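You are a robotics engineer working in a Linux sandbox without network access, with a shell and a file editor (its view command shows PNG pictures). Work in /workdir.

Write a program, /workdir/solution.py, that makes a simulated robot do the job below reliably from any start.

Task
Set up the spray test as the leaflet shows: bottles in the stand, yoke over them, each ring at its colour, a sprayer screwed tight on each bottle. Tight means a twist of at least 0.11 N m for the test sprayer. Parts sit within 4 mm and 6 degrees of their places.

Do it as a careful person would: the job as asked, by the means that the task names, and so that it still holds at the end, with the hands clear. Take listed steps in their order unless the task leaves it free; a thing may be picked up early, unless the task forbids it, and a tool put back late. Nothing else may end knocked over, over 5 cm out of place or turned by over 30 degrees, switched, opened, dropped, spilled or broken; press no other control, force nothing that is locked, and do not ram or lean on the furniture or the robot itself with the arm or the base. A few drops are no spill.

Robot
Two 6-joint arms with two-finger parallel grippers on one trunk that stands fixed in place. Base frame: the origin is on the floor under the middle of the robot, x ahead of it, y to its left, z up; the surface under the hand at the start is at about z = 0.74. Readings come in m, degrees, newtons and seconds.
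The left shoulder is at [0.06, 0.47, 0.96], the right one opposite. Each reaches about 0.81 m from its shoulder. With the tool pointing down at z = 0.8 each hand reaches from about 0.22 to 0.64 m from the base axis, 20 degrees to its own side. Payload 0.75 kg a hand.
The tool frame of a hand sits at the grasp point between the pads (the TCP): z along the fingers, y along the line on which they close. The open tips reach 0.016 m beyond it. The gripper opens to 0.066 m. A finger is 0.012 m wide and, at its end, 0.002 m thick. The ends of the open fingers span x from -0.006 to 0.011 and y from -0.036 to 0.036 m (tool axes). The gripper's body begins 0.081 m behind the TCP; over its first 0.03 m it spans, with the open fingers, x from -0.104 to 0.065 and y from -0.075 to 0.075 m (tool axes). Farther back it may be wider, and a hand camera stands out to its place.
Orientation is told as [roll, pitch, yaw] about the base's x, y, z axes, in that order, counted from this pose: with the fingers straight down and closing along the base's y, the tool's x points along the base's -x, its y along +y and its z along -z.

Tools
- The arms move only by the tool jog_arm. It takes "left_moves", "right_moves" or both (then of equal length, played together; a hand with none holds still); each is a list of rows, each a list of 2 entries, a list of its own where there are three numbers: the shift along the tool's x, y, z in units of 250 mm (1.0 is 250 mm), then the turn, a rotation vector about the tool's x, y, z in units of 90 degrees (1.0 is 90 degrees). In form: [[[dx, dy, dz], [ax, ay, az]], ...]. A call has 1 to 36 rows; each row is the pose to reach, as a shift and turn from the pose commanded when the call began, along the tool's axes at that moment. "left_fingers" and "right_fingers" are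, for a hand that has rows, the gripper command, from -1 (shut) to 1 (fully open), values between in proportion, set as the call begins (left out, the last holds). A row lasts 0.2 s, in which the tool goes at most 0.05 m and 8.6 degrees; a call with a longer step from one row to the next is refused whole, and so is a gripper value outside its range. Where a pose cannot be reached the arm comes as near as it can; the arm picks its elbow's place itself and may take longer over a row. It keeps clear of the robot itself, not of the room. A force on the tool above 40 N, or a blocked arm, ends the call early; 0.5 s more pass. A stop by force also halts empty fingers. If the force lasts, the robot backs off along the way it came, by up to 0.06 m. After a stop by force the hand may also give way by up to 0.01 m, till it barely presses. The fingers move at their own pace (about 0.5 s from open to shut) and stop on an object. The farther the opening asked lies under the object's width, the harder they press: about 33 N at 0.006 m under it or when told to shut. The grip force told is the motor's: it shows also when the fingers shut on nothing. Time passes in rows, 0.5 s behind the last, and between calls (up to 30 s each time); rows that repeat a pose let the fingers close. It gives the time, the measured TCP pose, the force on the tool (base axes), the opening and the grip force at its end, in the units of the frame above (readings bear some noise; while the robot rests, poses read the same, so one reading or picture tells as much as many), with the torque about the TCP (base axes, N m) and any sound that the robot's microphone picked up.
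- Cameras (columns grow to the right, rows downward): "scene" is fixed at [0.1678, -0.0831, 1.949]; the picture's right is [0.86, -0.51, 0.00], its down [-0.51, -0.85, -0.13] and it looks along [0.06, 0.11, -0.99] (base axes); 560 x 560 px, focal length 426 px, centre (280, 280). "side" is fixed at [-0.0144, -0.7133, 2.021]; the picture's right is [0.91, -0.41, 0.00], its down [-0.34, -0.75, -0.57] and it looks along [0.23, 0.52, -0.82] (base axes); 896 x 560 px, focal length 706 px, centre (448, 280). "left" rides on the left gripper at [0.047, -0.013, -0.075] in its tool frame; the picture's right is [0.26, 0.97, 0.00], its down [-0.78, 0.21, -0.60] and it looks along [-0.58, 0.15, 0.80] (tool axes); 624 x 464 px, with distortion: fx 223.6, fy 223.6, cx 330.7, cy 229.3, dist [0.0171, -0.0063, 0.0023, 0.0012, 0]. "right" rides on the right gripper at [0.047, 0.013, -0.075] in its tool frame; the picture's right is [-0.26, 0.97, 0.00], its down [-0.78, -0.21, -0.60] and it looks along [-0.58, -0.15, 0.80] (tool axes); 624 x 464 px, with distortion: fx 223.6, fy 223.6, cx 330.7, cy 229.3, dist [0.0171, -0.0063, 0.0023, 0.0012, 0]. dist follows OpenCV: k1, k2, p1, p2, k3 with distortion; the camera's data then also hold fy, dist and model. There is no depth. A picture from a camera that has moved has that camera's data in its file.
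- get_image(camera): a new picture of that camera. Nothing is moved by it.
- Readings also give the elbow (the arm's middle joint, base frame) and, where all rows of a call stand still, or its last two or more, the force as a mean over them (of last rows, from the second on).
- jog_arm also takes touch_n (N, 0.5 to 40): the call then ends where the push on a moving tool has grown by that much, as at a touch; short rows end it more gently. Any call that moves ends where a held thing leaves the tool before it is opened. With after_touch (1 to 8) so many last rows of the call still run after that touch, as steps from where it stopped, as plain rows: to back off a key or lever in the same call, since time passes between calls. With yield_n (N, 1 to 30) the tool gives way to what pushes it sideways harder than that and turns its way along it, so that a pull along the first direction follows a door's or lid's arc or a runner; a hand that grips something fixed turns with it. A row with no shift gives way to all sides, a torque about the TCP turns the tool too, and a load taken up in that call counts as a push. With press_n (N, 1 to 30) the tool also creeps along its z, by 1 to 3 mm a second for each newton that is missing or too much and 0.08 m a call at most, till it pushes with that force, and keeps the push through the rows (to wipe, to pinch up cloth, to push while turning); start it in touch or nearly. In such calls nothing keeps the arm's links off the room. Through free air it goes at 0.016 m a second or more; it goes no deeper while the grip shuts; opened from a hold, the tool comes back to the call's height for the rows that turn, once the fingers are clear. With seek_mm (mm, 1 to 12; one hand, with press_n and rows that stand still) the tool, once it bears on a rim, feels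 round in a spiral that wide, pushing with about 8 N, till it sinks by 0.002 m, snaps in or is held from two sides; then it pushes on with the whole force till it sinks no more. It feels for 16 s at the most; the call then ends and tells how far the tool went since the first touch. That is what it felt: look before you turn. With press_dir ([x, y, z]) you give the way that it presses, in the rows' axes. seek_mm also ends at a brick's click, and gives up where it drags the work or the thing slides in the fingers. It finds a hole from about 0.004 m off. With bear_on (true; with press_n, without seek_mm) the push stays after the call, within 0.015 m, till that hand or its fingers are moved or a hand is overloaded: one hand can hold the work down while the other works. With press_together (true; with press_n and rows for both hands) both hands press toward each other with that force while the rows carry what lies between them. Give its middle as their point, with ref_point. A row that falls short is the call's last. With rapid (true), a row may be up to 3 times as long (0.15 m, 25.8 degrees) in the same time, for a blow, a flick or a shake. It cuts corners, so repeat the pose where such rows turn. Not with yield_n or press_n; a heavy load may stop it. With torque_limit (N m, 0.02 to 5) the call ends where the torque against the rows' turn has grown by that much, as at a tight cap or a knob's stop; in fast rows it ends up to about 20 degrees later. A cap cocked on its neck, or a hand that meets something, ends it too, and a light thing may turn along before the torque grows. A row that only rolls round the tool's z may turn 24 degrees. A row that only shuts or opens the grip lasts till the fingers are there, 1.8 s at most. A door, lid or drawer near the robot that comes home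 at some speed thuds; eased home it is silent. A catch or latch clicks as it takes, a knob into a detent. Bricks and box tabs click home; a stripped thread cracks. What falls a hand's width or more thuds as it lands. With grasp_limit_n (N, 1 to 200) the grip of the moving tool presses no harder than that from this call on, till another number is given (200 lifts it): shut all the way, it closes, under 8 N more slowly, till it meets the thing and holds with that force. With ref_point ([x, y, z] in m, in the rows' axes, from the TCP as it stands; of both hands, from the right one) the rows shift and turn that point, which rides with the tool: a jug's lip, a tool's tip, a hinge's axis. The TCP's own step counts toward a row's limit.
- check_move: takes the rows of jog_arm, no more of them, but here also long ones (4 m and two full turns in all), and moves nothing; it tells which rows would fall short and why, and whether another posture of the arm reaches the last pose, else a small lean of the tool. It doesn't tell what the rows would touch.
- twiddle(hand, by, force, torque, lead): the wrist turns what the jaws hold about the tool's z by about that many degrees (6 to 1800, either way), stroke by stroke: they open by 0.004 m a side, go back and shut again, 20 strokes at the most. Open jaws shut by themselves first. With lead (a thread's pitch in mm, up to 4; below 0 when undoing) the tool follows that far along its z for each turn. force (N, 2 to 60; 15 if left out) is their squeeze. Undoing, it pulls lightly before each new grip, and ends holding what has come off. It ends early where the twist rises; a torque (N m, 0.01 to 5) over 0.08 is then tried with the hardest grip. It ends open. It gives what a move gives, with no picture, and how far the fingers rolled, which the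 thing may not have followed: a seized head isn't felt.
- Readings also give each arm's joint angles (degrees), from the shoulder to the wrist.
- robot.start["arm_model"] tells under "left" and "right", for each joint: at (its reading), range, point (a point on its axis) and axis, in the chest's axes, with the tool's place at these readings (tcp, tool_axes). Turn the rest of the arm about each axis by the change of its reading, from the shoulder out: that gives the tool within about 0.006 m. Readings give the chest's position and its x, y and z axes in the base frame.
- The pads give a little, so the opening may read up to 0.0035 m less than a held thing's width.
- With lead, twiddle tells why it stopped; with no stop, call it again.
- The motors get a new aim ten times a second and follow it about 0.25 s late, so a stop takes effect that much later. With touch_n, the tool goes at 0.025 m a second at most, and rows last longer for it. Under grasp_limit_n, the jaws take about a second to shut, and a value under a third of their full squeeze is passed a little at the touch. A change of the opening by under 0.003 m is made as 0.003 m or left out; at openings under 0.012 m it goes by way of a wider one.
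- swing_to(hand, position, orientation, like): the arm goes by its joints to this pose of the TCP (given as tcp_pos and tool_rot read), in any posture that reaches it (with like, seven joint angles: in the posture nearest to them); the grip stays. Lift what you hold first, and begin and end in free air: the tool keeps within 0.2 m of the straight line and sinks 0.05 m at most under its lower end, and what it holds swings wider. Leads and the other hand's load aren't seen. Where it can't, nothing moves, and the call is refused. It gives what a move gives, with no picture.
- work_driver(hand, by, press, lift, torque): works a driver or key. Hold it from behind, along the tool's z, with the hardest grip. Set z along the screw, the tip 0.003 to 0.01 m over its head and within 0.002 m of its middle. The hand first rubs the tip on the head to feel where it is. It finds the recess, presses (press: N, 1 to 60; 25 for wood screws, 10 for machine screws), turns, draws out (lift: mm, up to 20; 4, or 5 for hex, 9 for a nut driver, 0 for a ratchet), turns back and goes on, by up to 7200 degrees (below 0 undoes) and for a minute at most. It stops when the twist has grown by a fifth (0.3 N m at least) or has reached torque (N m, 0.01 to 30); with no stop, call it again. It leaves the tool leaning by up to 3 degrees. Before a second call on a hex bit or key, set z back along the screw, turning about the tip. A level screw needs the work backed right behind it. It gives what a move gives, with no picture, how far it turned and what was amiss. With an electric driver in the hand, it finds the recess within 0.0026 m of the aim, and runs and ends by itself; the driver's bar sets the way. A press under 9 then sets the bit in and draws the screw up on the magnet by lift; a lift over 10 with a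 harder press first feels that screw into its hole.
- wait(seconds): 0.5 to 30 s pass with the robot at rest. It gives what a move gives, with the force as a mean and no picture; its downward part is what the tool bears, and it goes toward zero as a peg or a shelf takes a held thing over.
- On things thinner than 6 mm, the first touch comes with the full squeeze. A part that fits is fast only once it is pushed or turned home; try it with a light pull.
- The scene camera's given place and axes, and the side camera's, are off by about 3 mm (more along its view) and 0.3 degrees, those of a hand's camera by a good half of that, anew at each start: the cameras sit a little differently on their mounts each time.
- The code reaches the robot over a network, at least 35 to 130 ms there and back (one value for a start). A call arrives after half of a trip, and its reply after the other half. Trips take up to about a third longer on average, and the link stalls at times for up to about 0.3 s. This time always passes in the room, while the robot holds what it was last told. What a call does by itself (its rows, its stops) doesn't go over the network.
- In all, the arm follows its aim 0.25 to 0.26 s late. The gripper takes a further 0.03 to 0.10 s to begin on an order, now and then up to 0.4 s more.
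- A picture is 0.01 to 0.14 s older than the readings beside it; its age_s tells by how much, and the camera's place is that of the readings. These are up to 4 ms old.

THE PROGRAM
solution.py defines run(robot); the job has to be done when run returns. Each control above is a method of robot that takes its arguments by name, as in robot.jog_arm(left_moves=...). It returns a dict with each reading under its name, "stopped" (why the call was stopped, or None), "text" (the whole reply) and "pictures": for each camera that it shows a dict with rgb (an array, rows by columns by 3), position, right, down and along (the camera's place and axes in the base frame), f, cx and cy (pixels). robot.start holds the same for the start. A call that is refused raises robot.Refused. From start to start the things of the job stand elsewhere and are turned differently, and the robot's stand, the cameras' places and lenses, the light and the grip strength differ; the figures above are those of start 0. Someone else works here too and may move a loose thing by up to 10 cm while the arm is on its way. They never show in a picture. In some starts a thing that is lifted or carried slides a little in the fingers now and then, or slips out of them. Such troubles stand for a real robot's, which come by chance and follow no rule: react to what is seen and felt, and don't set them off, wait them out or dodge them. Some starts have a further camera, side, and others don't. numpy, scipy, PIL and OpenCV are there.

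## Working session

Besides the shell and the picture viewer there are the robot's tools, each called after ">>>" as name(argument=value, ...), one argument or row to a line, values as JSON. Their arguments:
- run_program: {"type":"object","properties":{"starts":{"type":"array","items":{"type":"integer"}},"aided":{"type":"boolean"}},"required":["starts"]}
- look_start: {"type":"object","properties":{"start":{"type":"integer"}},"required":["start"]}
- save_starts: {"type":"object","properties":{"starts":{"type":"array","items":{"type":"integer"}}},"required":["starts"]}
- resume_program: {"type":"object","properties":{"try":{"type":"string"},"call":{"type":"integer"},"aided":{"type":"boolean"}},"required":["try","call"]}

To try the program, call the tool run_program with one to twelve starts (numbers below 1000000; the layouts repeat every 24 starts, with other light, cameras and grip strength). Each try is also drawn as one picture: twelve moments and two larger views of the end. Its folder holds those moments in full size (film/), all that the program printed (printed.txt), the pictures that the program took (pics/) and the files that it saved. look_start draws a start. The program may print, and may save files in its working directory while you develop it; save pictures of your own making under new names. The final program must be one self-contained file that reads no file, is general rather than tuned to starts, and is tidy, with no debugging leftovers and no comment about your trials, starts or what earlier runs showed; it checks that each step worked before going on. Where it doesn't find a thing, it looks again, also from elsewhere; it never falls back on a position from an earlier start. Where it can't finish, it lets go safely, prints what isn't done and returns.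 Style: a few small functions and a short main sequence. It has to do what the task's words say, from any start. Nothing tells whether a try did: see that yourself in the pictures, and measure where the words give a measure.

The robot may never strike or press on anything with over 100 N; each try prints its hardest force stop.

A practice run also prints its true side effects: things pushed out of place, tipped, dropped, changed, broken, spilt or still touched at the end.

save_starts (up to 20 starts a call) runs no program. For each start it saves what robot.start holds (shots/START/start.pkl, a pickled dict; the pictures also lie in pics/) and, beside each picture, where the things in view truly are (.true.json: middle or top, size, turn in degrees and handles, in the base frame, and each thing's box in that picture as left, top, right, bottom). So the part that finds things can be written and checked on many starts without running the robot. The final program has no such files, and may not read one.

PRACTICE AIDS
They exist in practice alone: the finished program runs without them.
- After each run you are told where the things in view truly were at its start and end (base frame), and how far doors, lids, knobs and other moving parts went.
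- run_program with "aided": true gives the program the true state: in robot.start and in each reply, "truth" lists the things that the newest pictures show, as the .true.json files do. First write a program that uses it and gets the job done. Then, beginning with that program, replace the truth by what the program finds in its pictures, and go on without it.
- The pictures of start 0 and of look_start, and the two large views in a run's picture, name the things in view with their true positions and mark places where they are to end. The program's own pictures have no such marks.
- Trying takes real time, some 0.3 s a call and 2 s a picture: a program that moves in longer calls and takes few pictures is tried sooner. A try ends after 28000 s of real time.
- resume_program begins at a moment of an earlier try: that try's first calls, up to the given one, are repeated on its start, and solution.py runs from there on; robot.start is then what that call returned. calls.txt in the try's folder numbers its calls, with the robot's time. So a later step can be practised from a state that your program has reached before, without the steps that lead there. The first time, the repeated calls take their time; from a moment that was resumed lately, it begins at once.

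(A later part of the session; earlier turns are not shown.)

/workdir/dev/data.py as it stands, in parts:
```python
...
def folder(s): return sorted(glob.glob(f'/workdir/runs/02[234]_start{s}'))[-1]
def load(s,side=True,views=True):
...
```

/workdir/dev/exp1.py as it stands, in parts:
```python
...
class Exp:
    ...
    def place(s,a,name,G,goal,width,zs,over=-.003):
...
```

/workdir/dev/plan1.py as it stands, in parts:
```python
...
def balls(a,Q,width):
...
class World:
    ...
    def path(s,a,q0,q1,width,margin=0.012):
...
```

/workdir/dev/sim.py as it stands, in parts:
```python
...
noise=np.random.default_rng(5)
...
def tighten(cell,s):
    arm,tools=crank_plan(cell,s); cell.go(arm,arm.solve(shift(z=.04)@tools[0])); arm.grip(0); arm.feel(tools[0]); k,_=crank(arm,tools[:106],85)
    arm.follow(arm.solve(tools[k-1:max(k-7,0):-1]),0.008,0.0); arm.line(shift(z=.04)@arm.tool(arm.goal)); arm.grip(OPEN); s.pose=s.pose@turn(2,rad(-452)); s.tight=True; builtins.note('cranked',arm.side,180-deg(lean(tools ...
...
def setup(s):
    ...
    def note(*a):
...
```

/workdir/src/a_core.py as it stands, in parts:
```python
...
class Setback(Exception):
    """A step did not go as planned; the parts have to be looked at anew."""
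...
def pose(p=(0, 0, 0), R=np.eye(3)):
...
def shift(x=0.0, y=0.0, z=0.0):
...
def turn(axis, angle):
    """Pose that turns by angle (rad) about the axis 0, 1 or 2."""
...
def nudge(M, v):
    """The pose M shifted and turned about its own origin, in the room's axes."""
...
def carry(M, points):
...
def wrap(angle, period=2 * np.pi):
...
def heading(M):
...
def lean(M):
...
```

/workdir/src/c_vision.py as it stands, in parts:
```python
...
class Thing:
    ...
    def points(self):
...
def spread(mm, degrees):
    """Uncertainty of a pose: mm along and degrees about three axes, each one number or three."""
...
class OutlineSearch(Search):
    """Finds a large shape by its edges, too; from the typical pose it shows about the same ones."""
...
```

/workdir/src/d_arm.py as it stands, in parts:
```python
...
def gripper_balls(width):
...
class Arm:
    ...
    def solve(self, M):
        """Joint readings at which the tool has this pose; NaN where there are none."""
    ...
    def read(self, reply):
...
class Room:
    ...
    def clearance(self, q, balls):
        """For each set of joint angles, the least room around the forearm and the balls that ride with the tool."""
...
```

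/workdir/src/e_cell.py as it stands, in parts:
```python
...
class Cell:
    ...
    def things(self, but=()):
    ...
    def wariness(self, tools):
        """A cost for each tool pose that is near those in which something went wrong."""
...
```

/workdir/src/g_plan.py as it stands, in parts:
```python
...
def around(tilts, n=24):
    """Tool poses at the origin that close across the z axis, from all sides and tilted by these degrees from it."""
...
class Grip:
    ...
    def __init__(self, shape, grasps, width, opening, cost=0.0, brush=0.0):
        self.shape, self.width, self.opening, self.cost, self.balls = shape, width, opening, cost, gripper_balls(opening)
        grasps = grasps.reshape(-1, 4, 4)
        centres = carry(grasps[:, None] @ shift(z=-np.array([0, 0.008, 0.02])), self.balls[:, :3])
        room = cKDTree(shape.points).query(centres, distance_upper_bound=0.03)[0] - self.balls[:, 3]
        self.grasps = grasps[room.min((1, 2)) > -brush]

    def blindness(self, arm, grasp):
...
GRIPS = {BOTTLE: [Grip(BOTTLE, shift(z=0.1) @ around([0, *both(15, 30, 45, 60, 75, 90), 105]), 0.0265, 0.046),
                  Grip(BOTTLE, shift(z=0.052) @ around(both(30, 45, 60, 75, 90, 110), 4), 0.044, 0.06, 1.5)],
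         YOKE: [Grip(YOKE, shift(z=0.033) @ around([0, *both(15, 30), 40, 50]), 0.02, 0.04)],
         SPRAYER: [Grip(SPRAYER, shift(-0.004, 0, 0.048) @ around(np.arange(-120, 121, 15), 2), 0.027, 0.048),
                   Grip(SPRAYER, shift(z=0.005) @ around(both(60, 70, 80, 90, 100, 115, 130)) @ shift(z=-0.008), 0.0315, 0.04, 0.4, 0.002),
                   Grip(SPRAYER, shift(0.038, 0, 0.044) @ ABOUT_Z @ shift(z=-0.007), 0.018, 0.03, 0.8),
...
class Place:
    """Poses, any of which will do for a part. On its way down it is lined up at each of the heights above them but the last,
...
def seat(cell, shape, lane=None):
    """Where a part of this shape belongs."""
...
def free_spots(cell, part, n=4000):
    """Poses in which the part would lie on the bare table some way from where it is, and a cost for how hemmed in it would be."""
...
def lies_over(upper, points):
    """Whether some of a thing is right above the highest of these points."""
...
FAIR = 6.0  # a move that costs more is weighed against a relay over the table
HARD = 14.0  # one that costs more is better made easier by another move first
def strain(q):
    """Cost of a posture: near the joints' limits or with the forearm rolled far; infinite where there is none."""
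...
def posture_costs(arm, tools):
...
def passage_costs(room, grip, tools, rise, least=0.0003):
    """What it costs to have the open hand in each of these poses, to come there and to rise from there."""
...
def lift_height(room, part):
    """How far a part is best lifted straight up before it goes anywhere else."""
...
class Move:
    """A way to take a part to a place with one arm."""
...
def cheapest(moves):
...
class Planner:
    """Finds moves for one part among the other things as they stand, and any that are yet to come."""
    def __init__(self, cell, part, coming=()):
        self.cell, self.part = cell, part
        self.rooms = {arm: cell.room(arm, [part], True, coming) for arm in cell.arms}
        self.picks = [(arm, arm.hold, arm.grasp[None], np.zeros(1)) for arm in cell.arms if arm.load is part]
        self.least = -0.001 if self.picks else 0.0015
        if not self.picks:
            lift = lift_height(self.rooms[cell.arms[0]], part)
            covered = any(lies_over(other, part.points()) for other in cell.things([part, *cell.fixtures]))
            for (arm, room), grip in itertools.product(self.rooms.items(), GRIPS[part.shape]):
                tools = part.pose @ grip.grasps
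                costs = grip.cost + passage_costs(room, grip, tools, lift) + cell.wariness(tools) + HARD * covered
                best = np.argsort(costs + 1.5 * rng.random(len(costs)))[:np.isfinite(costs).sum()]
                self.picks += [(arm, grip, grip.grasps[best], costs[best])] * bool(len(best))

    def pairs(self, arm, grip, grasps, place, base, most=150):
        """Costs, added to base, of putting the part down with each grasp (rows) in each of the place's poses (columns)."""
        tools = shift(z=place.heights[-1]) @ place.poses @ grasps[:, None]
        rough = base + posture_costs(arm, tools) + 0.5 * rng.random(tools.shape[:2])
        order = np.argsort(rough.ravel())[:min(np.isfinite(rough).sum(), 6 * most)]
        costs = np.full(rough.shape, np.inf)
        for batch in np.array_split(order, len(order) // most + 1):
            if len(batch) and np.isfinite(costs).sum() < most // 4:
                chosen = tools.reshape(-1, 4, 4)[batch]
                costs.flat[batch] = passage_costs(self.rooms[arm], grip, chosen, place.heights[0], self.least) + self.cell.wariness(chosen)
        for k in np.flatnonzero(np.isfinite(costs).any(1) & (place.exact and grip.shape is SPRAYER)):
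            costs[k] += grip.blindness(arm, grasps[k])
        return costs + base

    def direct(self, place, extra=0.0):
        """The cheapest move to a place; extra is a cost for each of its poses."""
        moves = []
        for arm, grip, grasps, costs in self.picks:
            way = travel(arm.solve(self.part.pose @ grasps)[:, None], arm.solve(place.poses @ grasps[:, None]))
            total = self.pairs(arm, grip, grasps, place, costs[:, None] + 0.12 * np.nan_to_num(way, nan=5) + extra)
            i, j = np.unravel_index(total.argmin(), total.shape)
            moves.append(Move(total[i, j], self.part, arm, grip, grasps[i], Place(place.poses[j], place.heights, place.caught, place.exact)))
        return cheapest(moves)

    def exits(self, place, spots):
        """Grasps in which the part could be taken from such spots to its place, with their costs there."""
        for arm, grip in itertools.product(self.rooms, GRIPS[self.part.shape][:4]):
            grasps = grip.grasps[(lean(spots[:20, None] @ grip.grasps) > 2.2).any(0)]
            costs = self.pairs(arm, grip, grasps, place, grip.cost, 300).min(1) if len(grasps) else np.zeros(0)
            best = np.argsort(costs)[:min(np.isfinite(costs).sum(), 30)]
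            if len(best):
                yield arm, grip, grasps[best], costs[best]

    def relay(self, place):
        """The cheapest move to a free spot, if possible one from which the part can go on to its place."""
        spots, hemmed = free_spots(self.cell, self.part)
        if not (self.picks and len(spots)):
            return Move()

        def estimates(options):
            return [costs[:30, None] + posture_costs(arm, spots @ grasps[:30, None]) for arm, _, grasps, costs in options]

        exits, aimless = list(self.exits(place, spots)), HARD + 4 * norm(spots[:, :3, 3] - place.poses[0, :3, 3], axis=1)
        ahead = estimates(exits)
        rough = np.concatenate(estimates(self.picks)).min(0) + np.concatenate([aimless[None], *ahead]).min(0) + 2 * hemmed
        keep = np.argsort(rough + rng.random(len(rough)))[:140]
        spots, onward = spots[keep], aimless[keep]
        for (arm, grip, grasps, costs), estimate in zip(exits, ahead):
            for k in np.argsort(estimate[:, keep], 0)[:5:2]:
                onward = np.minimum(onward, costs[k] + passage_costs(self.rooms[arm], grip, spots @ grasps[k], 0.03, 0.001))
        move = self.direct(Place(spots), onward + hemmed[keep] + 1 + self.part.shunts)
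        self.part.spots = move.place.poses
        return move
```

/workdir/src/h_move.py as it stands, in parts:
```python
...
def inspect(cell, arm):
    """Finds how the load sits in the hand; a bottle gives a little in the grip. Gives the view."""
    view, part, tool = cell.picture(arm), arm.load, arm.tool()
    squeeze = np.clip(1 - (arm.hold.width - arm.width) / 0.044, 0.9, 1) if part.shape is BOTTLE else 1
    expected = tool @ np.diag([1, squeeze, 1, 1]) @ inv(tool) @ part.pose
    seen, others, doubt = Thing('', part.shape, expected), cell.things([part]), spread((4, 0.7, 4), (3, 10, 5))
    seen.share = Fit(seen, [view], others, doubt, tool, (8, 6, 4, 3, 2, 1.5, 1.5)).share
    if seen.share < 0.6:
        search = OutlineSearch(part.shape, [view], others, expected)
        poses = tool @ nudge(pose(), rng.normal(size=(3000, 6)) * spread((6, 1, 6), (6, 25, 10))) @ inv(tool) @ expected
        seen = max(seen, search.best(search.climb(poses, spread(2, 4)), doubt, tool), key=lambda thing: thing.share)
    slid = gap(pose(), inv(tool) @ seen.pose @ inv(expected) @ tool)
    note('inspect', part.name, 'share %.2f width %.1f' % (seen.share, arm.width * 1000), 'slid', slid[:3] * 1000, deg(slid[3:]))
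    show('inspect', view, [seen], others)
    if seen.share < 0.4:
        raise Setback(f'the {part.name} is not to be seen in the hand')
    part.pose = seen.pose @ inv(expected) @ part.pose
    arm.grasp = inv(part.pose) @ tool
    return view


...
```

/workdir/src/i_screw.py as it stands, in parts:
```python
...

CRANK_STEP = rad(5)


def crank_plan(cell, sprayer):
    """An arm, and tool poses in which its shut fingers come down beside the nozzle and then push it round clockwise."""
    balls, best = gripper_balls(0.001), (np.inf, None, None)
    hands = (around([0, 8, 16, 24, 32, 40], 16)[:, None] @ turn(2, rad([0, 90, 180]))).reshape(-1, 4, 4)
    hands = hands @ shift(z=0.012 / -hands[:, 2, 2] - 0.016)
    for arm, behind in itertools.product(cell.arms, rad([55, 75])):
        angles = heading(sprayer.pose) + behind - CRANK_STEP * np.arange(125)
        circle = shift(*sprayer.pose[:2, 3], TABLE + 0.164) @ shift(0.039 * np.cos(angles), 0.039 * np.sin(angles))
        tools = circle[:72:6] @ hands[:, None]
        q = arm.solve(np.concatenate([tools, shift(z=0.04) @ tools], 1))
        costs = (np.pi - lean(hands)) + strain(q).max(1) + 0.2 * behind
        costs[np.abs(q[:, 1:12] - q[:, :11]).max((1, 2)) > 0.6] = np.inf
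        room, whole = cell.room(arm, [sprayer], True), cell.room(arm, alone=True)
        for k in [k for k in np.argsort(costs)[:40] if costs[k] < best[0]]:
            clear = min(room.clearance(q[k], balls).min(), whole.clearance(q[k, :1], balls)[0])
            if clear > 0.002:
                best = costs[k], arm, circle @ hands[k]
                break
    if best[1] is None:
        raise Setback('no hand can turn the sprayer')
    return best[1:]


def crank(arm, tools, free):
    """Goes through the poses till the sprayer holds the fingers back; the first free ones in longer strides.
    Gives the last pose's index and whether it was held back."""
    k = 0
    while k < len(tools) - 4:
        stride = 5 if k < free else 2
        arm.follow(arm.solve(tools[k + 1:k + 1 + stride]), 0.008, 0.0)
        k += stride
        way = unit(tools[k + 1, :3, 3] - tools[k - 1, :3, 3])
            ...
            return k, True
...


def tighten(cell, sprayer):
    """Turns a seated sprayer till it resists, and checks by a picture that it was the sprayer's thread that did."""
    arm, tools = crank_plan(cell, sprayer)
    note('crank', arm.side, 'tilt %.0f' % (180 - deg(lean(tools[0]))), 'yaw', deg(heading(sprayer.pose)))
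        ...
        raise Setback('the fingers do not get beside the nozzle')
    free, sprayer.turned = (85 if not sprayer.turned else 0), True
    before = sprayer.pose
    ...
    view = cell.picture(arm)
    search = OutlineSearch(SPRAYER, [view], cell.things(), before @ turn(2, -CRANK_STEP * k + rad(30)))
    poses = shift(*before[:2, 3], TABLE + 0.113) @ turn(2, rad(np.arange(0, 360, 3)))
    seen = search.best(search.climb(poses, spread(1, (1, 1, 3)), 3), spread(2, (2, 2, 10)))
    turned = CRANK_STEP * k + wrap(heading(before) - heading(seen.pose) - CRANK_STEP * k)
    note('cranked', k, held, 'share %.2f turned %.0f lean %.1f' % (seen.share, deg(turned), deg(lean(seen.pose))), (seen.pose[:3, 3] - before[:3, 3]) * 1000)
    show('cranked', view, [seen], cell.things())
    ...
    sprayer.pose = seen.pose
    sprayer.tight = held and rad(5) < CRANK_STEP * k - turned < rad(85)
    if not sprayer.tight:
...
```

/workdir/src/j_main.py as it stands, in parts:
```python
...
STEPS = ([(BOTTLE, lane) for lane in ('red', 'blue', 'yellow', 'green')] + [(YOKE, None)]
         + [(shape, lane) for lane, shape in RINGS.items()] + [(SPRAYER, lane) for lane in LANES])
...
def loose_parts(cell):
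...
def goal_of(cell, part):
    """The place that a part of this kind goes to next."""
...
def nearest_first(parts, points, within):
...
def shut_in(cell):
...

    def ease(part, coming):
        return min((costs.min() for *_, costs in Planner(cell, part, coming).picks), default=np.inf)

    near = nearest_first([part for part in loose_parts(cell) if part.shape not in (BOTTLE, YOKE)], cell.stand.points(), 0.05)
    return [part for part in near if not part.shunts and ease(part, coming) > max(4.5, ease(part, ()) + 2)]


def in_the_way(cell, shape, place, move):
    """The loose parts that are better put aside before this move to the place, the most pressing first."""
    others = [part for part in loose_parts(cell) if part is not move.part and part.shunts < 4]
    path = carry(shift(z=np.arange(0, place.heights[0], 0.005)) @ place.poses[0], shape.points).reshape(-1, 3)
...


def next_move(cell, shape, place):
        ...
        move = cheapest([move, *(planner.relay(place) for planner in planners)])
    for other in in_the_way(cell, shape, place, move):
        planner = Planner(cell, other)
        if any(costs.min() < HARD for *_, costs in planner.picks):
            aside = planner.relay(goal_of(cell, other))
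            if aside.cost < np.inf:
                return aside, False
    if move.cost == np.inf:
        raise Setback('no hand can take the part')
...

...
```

```bash
cd /workdir; python - <<'EOF'
def sub(path,old,new,count=1):
    s=open(path).read(); assert old in s,(path,old); open(path,'w').write(s.replace(old,new,count))
sub('src/g_plan.py','''        grasps = grasps.reshape(-1, 4, 4)
        centres = carry(grasps[:, None] @ shift(z=-np.array([0, 0.008, 0.02])), self.balls[:, :3])
        room = cKDTree(shape.points).query(centres, distance_upper_bound=0.03)[0] - self.balls[:, 3]
        self.grasps = grasps[room.min((1, 2)) > -brush]
''','''        self.brush = brush
        self.grasps = self.clean(grasps.reshape(-1, 4, 4))

    def clean(self, grasps):
        centres = carry(grasps[:, None] @ shift(z=-np.array([0, 0.008, 0.02])), self.balls[:, :3])
        room = cKDTree(self.shape.points).query(centres, distance_upper_bound=0.03)[0] - self.balls[:, 3]
        return grasps[room.min((1, 2)) > -self.brush]

    def askew(self, room, part):
        """Grasps a little askew of the regular ones, bred for the most room around a part that is hard to get at."""
        grasps = self.grasps
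        for _ in range(3):
            q = room.arm.solve(part.pose @ grasps[:, None] @ shift(z=np.array([0, -0.02, -0.045])))
            left = np.flatnonzero(~np.isnan(q).any((1, 2)))
            clear = room.clearance(q[left].reshape(-1, 6), self.balls).reshape(-1, 3).min(1)
            best = grasps[left[np.argsort(-clear)[:min(10, np.sum(clear > -0.025))]]]
            turns = nudge(shift(z=0.009), rng.normal(size=(len(best), 30, 6)).reshape(-1, 6) * spread(0, 4.5)) @ shift(z=-0.009)
            grasps = np.r_[best, self.clean(np.repeat(best, 30, 0) @ turns)] if len(best) else best
            if not len(grasps):
                break
        return grasps
''')
s=open('src/g_plan.py').read()
a=s.index("        if not self.picks:\n"); b=s.index("    def pairs(")
s=s[:a]+'''        for askew in (False, True):
            if self.ease() > FAIR:
                self.find_picks(askew)
        self.covered = not any(arm.load for arm in cell.arms) and any(lies_over(other, part.points()) for other in cell.things([part, *cell.fixtures]))

    def ease(self):
        """The least cost of taking the part."""
        return min((costs.min() for *_, costs in self.picks), default=np.inf)

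    def find_picks(self, askew):
        lift = lift_height(self.rooms[self.cell.arms[0]], self.part)
        for (arm, room), grip in itertools.product(self.rooms.items(), GRIPS[self.part.shape]):
            grasps = grip.askew(room, self.part) if askew else grip.grasps
            if len(grasps):
                tools = self.part.pose @ grasps
                costs = grip.cost + 1.5 * askew + passage_costs(room, grip, tools, lift) + self.cell.wariness(tools)
                self.picks += [(arm, grip, grasps[costs < np.inf], costs[costs < np.inf])] * bool(np.any(costs < np.inf))

'''+s[b:]
s=s.replace("moves.append(Move(total[i, j], self.part,","moves.append(Move(total[i, j] + HARD * self.covered, self.part,")
a=s.index("    def exits(")
s=s[:a]+'''    def exits(self, place, spots):
        """Grasps in which the part could be taken from such spots to its place, with their costs there."""
        for arm, grip in itertools.product(self.rooms, GRIPS[self.part.shape][:4]):
            grasps = grip.grasps[(lean(spots[:20, None] @ grip.grasps) > 2.2).any(0)]
            costs = self.pairs(arm, grip, grasps, place, grip.cost, 400).min(1) if len(grasps) else np.zeros(0)
            if np.any(costs < np.inf):
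                yield arm, grip, grasps[costs < np.inf], costs[costs < np.inf]

    def via(self, place, chance):
        """The best of a sample of moves to free spots; with more chance, less likely ones are sampled, too."""
        spots, hemmed = free_spots(self.cell, self.part)
        if not (self.picks and len(spots)):
            return Move()

        def sample(options):
            for arm, grip, grasps, costs in options:
                k = np.argsort(costs + chance * rng.random(len(costs)))[:36]
                yield arm, grip, grasps[k], costs[k], costs[k, None] + posture_costs(arm, spots @ grasps[k, None])

        exits, onward = list(sample(self.exits(place, spots))), HARD + 4 * norm(spots[:, :3, 3] - place.poses[0, :3, 3], axis=1)
        rough = np.concatenate([row[4] for row in sample(self.picks)]).min(0) + np.concatenate([[onward], *(row[4] for row in exits)]).min(0)
        keep = np.argsort(rough + 2 * hemmed + chance * rng.random(len(rough)))[:140]
        spots, onward = spots[keep], onward[keep]
        for arm, grip, grasps, costs, estimates in exits:
            for k in np.argsort(estimates[:, keep], 0)[:5:2]:
                onward = np.minimum(onward, costs[k] + passage_costs(self.rooms[arm], grip, spots @ grasps[k], 0.03, 0.001))
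        return self.direct(Place(spots), onward + hemmed[keep] + 1 + self.part.shunts)

    def relay(self, place):
        """The cheapest move to a free spot, if possible one from which the part can go on to its place."""
        move = Move()
        for chance in (1, 2, 3, 5):
            if move.cost > HARD * (1 + self.covered):
                move = cheapest([move, self.via(place, chance)])
        if move.place:
            self.part.spots = move.place.poses
        return move
'''
open('src/g_plan.py','w').write(s)
sub('src/j_main.py','''
    def ease(part, coming):
        return min((costs.min() for *_, costs in Planner(cell, part, coming).picks), default=np.inf)

''','')
sub('src/j_main.py',"ease(part, coming) > max(4.5, ease(part, ()) + 2)]","Planner(cell, part, coming).ease() > max(4.5, Planner(cell, part).ease() + 1.5)]")
sub('src/j_main.py','''    for other in in_the_way(cell, shape, place, move):
        planner = Planner(cell, other)
        if any(costs.min() < HARD for *_, costs in planner.picks):
            aside = planner.relay(goal_of(cell, other))
            if aside.cost < np.inf:
                return aside, False
''','''    queue = list(dict.fromkeys(in_the_way(cell, shape, place, move)))
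    for other in queue:
        planner = Planner(cell, other)
        aside = Move() if planner.covered or other.shunts > 3 else planner.relay(goal_of(cell, other))
        if aside.cost < np.inf:
            return aside, False
        queue += [part for part in nearest_first(loose_parts(cell), other.points(), 0.03) if part not in [*queue, move.part]]
''')
sub('src/j_main.py',"if part is not move.part and part.shunts < 4]","if part is not move.part]")
sub('src/h_move.py',"spread((6, 1, 6), (6, 25, 10))","spread((6, 1, 6), (8, 25, 14))")
EOF
export OMP_NUM_THREADS=1 OPENBLAS_NUM_THREADS=1; (python dev/sim.py 0 20 17 18 4 10 > tmp/sa.txt 2>&1 &  python dev/sim.py 21 20 22 8 14 5 > tmp/sb.txt 2>&1; wait); cat tmp/sa.txt tmp/sb.txt | cut -c1-400
```

```text
0 ok 37s calls 426  Bl:1.0 Bl:0.7 Bl:0.7 Bl:0.7 Yl:0.7 br:3.5 !Sl4:7.0~ !Sr1:9.1~ rr:1.8 gr:2.0 yr:1.7 Sl1:2.4@l0 Sr:2.4@l24 Sr1:3.0@l0 Sr1:5.2~ Sr2:2.7@l8
20 FAIL 26s calls 187  Bl:2.2 Bl:1.2 Bl:1.3 Bl:1.0 Yl:1.3 br:2.1 rr:2.0 gr:1.9 yr:1.6 Sr2:8.6~ Sr:4.7 [SETBACK no hand can turn the sprayer] [SETBACK no hand can turn the sprayer] [SETBACK no hand can turn the sprayer] [SETBACK no hand can turn the sprayer] [SETBACK no hand can turn the sprayer] [SETBACK no hand can turn the sprayer]
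17 ok 26s calls 446  Bl:1.0 Bl:0.7 Bl:0.7 Bl:0.7 !Sr4:21.3~ Yl:0.7 !Sl4:7.0~ br:4.4~ bl:1.5 rl:1.5 gr:4.3~ gl:1.4 yr:1.8 Sl1:2.7@l8 Sr:3.6@l24 Sl1:2.9@l0 Sr2:2.9@l0
18 FAIL 20s calls 282  Bl:1.2 Bl:0.9 Bl:0.9 Bl:0.7 Yl:0.9 br:4.6~ bl:1.5 rr:2.8 !Sr4:9.9~ gr:2.5 !Sl4:7.3~ yr:1.9 Sl2:2.5@l24 Sr2:3.6 [SETBACK no hand can turn the sprayer] [SETBACK no hand can turn the sprayer] [SETBACK no hand can turn the sprayer] [SETBACK no hand can turn the sprayer] [SETBACK no hand can turn the sprayer] [SETBACK no hand can turn the sprayer]
4 ok 26s calls 425  Bl:1.0 Bl:0.7 Bl:0.8 Bl:0.7 Yl:0.7 bl:4.0 rl:1.7 gr:2.2 !Sl4:7.1~ yr:1.7 Sl2:2.5@l16 Sr2:3.8@l32 Sr4:8.1~ Sr1:2.9@l0 Sr4:21.6~ Sr2:2.7@l16
10 ok 72s calls 476  Bl:1.0 Bl:0.7 Bl:0.8 Bl:0.8 Yl:0.7 br:3.5 rr:1.8 gr:2.0 yr:1.7 Sr1:7.3~ Sr1:8.4~ Sr2:8.0~ Sr1:8.5~ Sr1:8.6~ Sr1:7.9~ Sl1:3.2@l0 Sr1:2.8@l24 Sr1:4.8@l0 Sr:1.1@l8
21 ok 35s calls 491  Bl:0.7 Bl:0.7 Bl:0.8 Bl:0.8 Yl:0.7 br:19.3~ br:20.4~ !yr:4.5~ br:21.2~ bl:2.7 rl:1.6 !Sr3:9.0~ gr:2.1 yr:1.7 Sl3:5.0@l0 Sr:2.1@l8 Sr2:5.8~ Sr1:2.8@l0 Sr1:6.2~ Sr2:2.7@l0
20 ok 32s calls 408  Bl:2.2 Bl:1.2 Bl:1.3 Bl:1.0 !Sr4:11.0~ Yl:1.3 br:2.1 rr:2.0 gr:1.9 yr:1.6 Sr2:6.7~ Sl2:2.7@l40 Sr1:2.9@r32 Sr:3.1@l16 Sr:2.2@r16
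22 ok 22s calls 429  Bl:1.2 Bl:1.0 Bl:1.0 Bl:0.7 Yl:0.9 !Sr4:9.7~ br:4.4~ bl:1.6 rr:2.2 gr:2.5 yr:1.8 Sl2:2.6@l24 Sr1:3.1@l40 Sr2:3.6@l0 Sr4:7.7~ Sr2:2.7@l24
8 ok 47s calls 438  !rr:4.1~ Br:0.9 Bl:0.9 Bl:1.1 Bl:0.7 Yl:0.9 br:2.0 rr:1.5 gr:1.8 yr:1.4 Sr4:7.6~ Sr1:8.0~ Sr2:4.3@l24 Sr2:3.3@r16 Sr2:6.4~ Sr1:2.9@l8 Sr2:3.0@r0
14 ok 18s calls 403  Bl:1.1 Bl:0.8 Bl:0.8 Bl:0.8 Yl:0.7 !Sr4:10.3~ br:3.8 rr:1.7 gr:1.9 yr:2.1 Sr1:3.7@l0 Sr1:3.1@r16 Sr1:4.3@l0 Sr3:6.2~ Sr2:2.7@r0
5 ok 23s calls 430  Br:0.9 Br:1.1 Bl:3.2 Bl:1.3 Yl:2.2 br:1.9 rr:1.6 gr:1.5 !Sr1:6.3~ yr:1.4 Sr:2.4@r32 Sr2:6.5~ Sr1:2.8@r16 Sl2:2.7@r16 Sr4:7.4~ Sr2:2.7@r0
```

```bash
cd /workdir; python - <<'EOF'
def sub(path,old,new,count=1):
    s=open(path).read(); assert old in s,(path,old); open(path,'w').write(s.replace(old,new,count))
sub('src/g_plan.py','''    def pairs(self, arm, grip, grasps, place, base, most=150):
        """Costs, added to base, of putting the part down with each grasp (rows) in each of the place's poses (columns)."""''',
'''    def pairs(self, arm, grip, grasps, place, base, most=150, variety=0.03):
        """Costs, added to base, of putting the part down with each grasp (rows) in each of the place's poses (columns).
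        Only the likeliest pairs are worked out; with more variety they are spread over more grasps."""''')
sub('src/g_plan.py',"order = np.argsort(rough.ravel())[","order = np.argsort((rough + variety * rough.argsort(1).argsort(1)).ravel())[")
sub('src/g_plan.py',"place, grip.cost, 400).min(1)","place, grip.cost, 500, 1.0).min(1)")
s=open('src/i_screw.py').read()
a=s.index("def crank_plan("); b=s.index("def crank(")
s=s[:a]+'''def crank_plan(cell, sprayer):
    """An arm, and tool poses in which its shut fingers come down beside the nozzle and then push it round clockwise.
    Also gives the number of steps that they begin behind it."""
    balls, options = gripper_balls(0.001), []
    hands = (around([0, 8, 16, 24, 30, 36, 42, 48], 24)[:, None] @ turn(2, rad([0, 90, 180, 270]))).reshape(-1, 4, 4)
    hands = hands @ shift(z=0.012 / -hands[:, 2, 2] - 0.016)
    angles = heading(sprayer.pose) - CRANK_STEP * np.arange(-36, 112)
    circle = shift(*sprayer.pose[:2, 3], TABLE + 0.164) @ shift(0.039 * np.cos(angles), 0.039 * np.sin(angles))
    for arm in cell.arms:
        tools = circle[:73:6] @ hands[:, None]
        q = arm.solve(np.concatenate([tools, shift(z=LIFT_OFF) @ tools], 1))
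        costs = 1.5 * (np.pi - lean(hands)) + strain(q).max(1)
        costs[np.abs(q[:, 1:13] - q[:, :12]).max((1, 2)) > 0.6] = np.inf
        options += [(costs[k], arm, hands[k], q[k]) for k in np.flatnonzero(costs < np.inf)]
    rooms = {arm: (cell.room(arm, [sprayer], True), cell.room(arm, alone=True)) for arm in cell.arms}
    for _, arm, hand, q in sorted(options, key=lambda option: option[0]):
        if rooms[arm][0].clearance(q, balls).min() > 0.002:
            for behind in (11, 15, 20, 26, 36):
                tools = circle[36 - behind:] @ hand
                ways = arm.solve(shift(z=np.linspace(0, LIFT_OFF, 4)) @ tools[0])
                if not np.isnan(ways).any() and not np.isnan(arm.solve(tools)).any() and rooms[arm][1].clearance(ways, balls).min() > 0.002:
                    return arm, tools, behind
    raise Setback('no hand can turn the sprayer')


'''+s[b:]
s=s.replace("CRANK_STEP = rad(5)\n","CRANK_STEP, LIFT_OFF = rad(5), 0.04\n")
s=s.replace("    arm, tools = crank_plan(cell, sprayer)","    arm, tools, behind = crank_plan(cell, sprayer)")
s=s.replace("shift(z=0.04)","shift(z=LIFT_OFF)")
s=s.replace("(85 if not sprayer.turned else 0)","behind + (-6 if sprayer.turned else 74)")
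s=s.replace("    search = OutlineSearch(SPRAYER, [view], cell.things(), before @ turn(2, -CRANK_STEP * k + rad(30)))","    gone = CRANK_STEP * (k - behind)\n    search = OutlineSearch(SPRAYER, [view], cell.things(), before @ turn(2, -gone))")
s=s.replace("turned = CRANK_STEP * k + wrap(heading(before) - heading(seen.pose) - CRANK_STEP * k)","turned = gone + wrap(heading(before) - heading(seen.pose) - gone)")
s=s.replace("rad(5) < CRANK_STEP * k - turned < rad(85)","abs(gone - turned) < rad(40)")
s=s.replace("note('cranked', k, held,","note('cranked', k - behind, held,")
open('src/i_screw.py','w').write(s)
sub('dev/sim.py',"arm,tools=crank_plan(cell,s)","arm,tools,b=crank_plan(cell,s)")
sub('dev/sim.py',"crank(arm,tools[:106],85)","crank(arm,tools[:b+95],b+74)")
EOF
cat > tmp/p5.py <<'EOF'
import sys; sys.path[:0]=['/workdir/src','/workdir/dev']
from sim import *
for s in map(int,sys.argv[1:]):
    cell=setup(s); cell.parts=[]; print(s,cell.stand.pose[:2,3])
    for shape,lane in STEPS:
        P=seat(cell,shape,lane).poses; t=Thing('',shape,P[0]); cell.parts.append(t)
        if shape is SPRAYER:
            out=[]
            for M in P[::6]:
                t.pose=M
                try: a,T,b=crank_plan(cell,t); out.append('%s%.0f/%d'%(a.side[0],180-deg(lean(T[0])),b))
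                except Setback: out.append('--')
            print('  ',lane,' '.join(out)); t.pose=P[noise.integers(48)]
EOF
python - <<'EOF'
import sys; sys.path[:0]=['/workdir/src','/workdir/dev']
from data import *
print([(s,tuple(np.round(pickle.load(open(folder(s)+'/cal.pkl','rb'))['fixtures'][0][:2,3],2).tolist())) for s in range(24)])
EOF
python tmp/p5.py 18 20 5
```

```text
[(0, (0.39, 0.08)), (1, (0.39, -0.01)), (2, (0.34, 0.03)), (3, (0.39, -0.02)), (4, (0.44, 0.08)), (5, (0.49, -0.12)), (6, (0.39, -0.02)), (7, (0.44, 0.03)), (8, (0.39, -0.02)), (9, (0.39, 0.03)), (10, (0.39, 0.08)), (11, (0.39, 0.13)), (12, (0.39, -0.02)), (13, (0.39, 0.03)), (14, (0.34, 0.03)), (15, (0.39, 0.08)), (16, (0.44, -0.07)), (17, (0.44, 0.12)), (18, (0.49, 0.08)), (19, (0.4, 0.03)), (20, (0.49, -0.02)), (21, (0.34, 0.13)), (22, (0.49, 0.08)), (23, (0.44, -0.06))]
18 [0.49 0.08]
   blue l24/11 l24/11 l24/11 l24/11 l24/15 l24/15 l24/15 l24/26
   red l42/11 l42/15 l42/11 l42/11 r48/11 r48/11 -- l42/20
   green l0/11 l0/11 l0/11 l0/11 l0/11 l0/11 l0/11 l0/11
   yellow l24/11 l24/11 l24/11 l24/11 l24/15 l24/15 l24/15 l24/15
20 [ 0.49 -0.02]
   blue l36/11 l42/11 l36/11 l42/15 l42/15 -- l48/20 l42/11
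   red r36/20 r30/15 r30/11 r30/11 r30/11 r30/11 r42/15 --
   green l16/11 l16/11 l16/11 l16/11 l16/15 l16/15 l16/15 l16/11
   yellow r8/11 r8/11 r8/11 r8/11 r8/11 r8/11 r8/11 r8/11
5 [ 0.49 -0.12]
   blue r36/26 r36/20 r36/11 r36/11 r36/11 r36/11 r42/15 --
   red r16/15 r16/11 r16/11 r16/11 r16/11 r16/11 r16/15 r16/11
   green r16/15 r16/11 r16/11 r16/11 r16/11 r16/11 r16/15 r16/15
   yellow r0/11 r0/11 r0/11 r0/11 r0/11 r0/11 r0/11 r0/11
```

```bash
cd /workdir; wc -l src/*.py; ls; ls runs | tail -10
```

```text
  128 src/a_core.py
  131 src/b_shapes.py
  283 src/c_vision.py
  246 src/d_arm.py
  207 src/e_cell.py
  130 src/f_find.py
  252 src/g_plan.py
  254 src/h_move.py
   80 src/i_screw.py
  124 src/j_main.py
 1835 total
dev
pics
runs
shots
solution.py
src
start0
tmp
024_start20
024_start21
024_start22
024_start23
025_start1
025_start6
026_start11
026_start3
026_start7
026_start8
```

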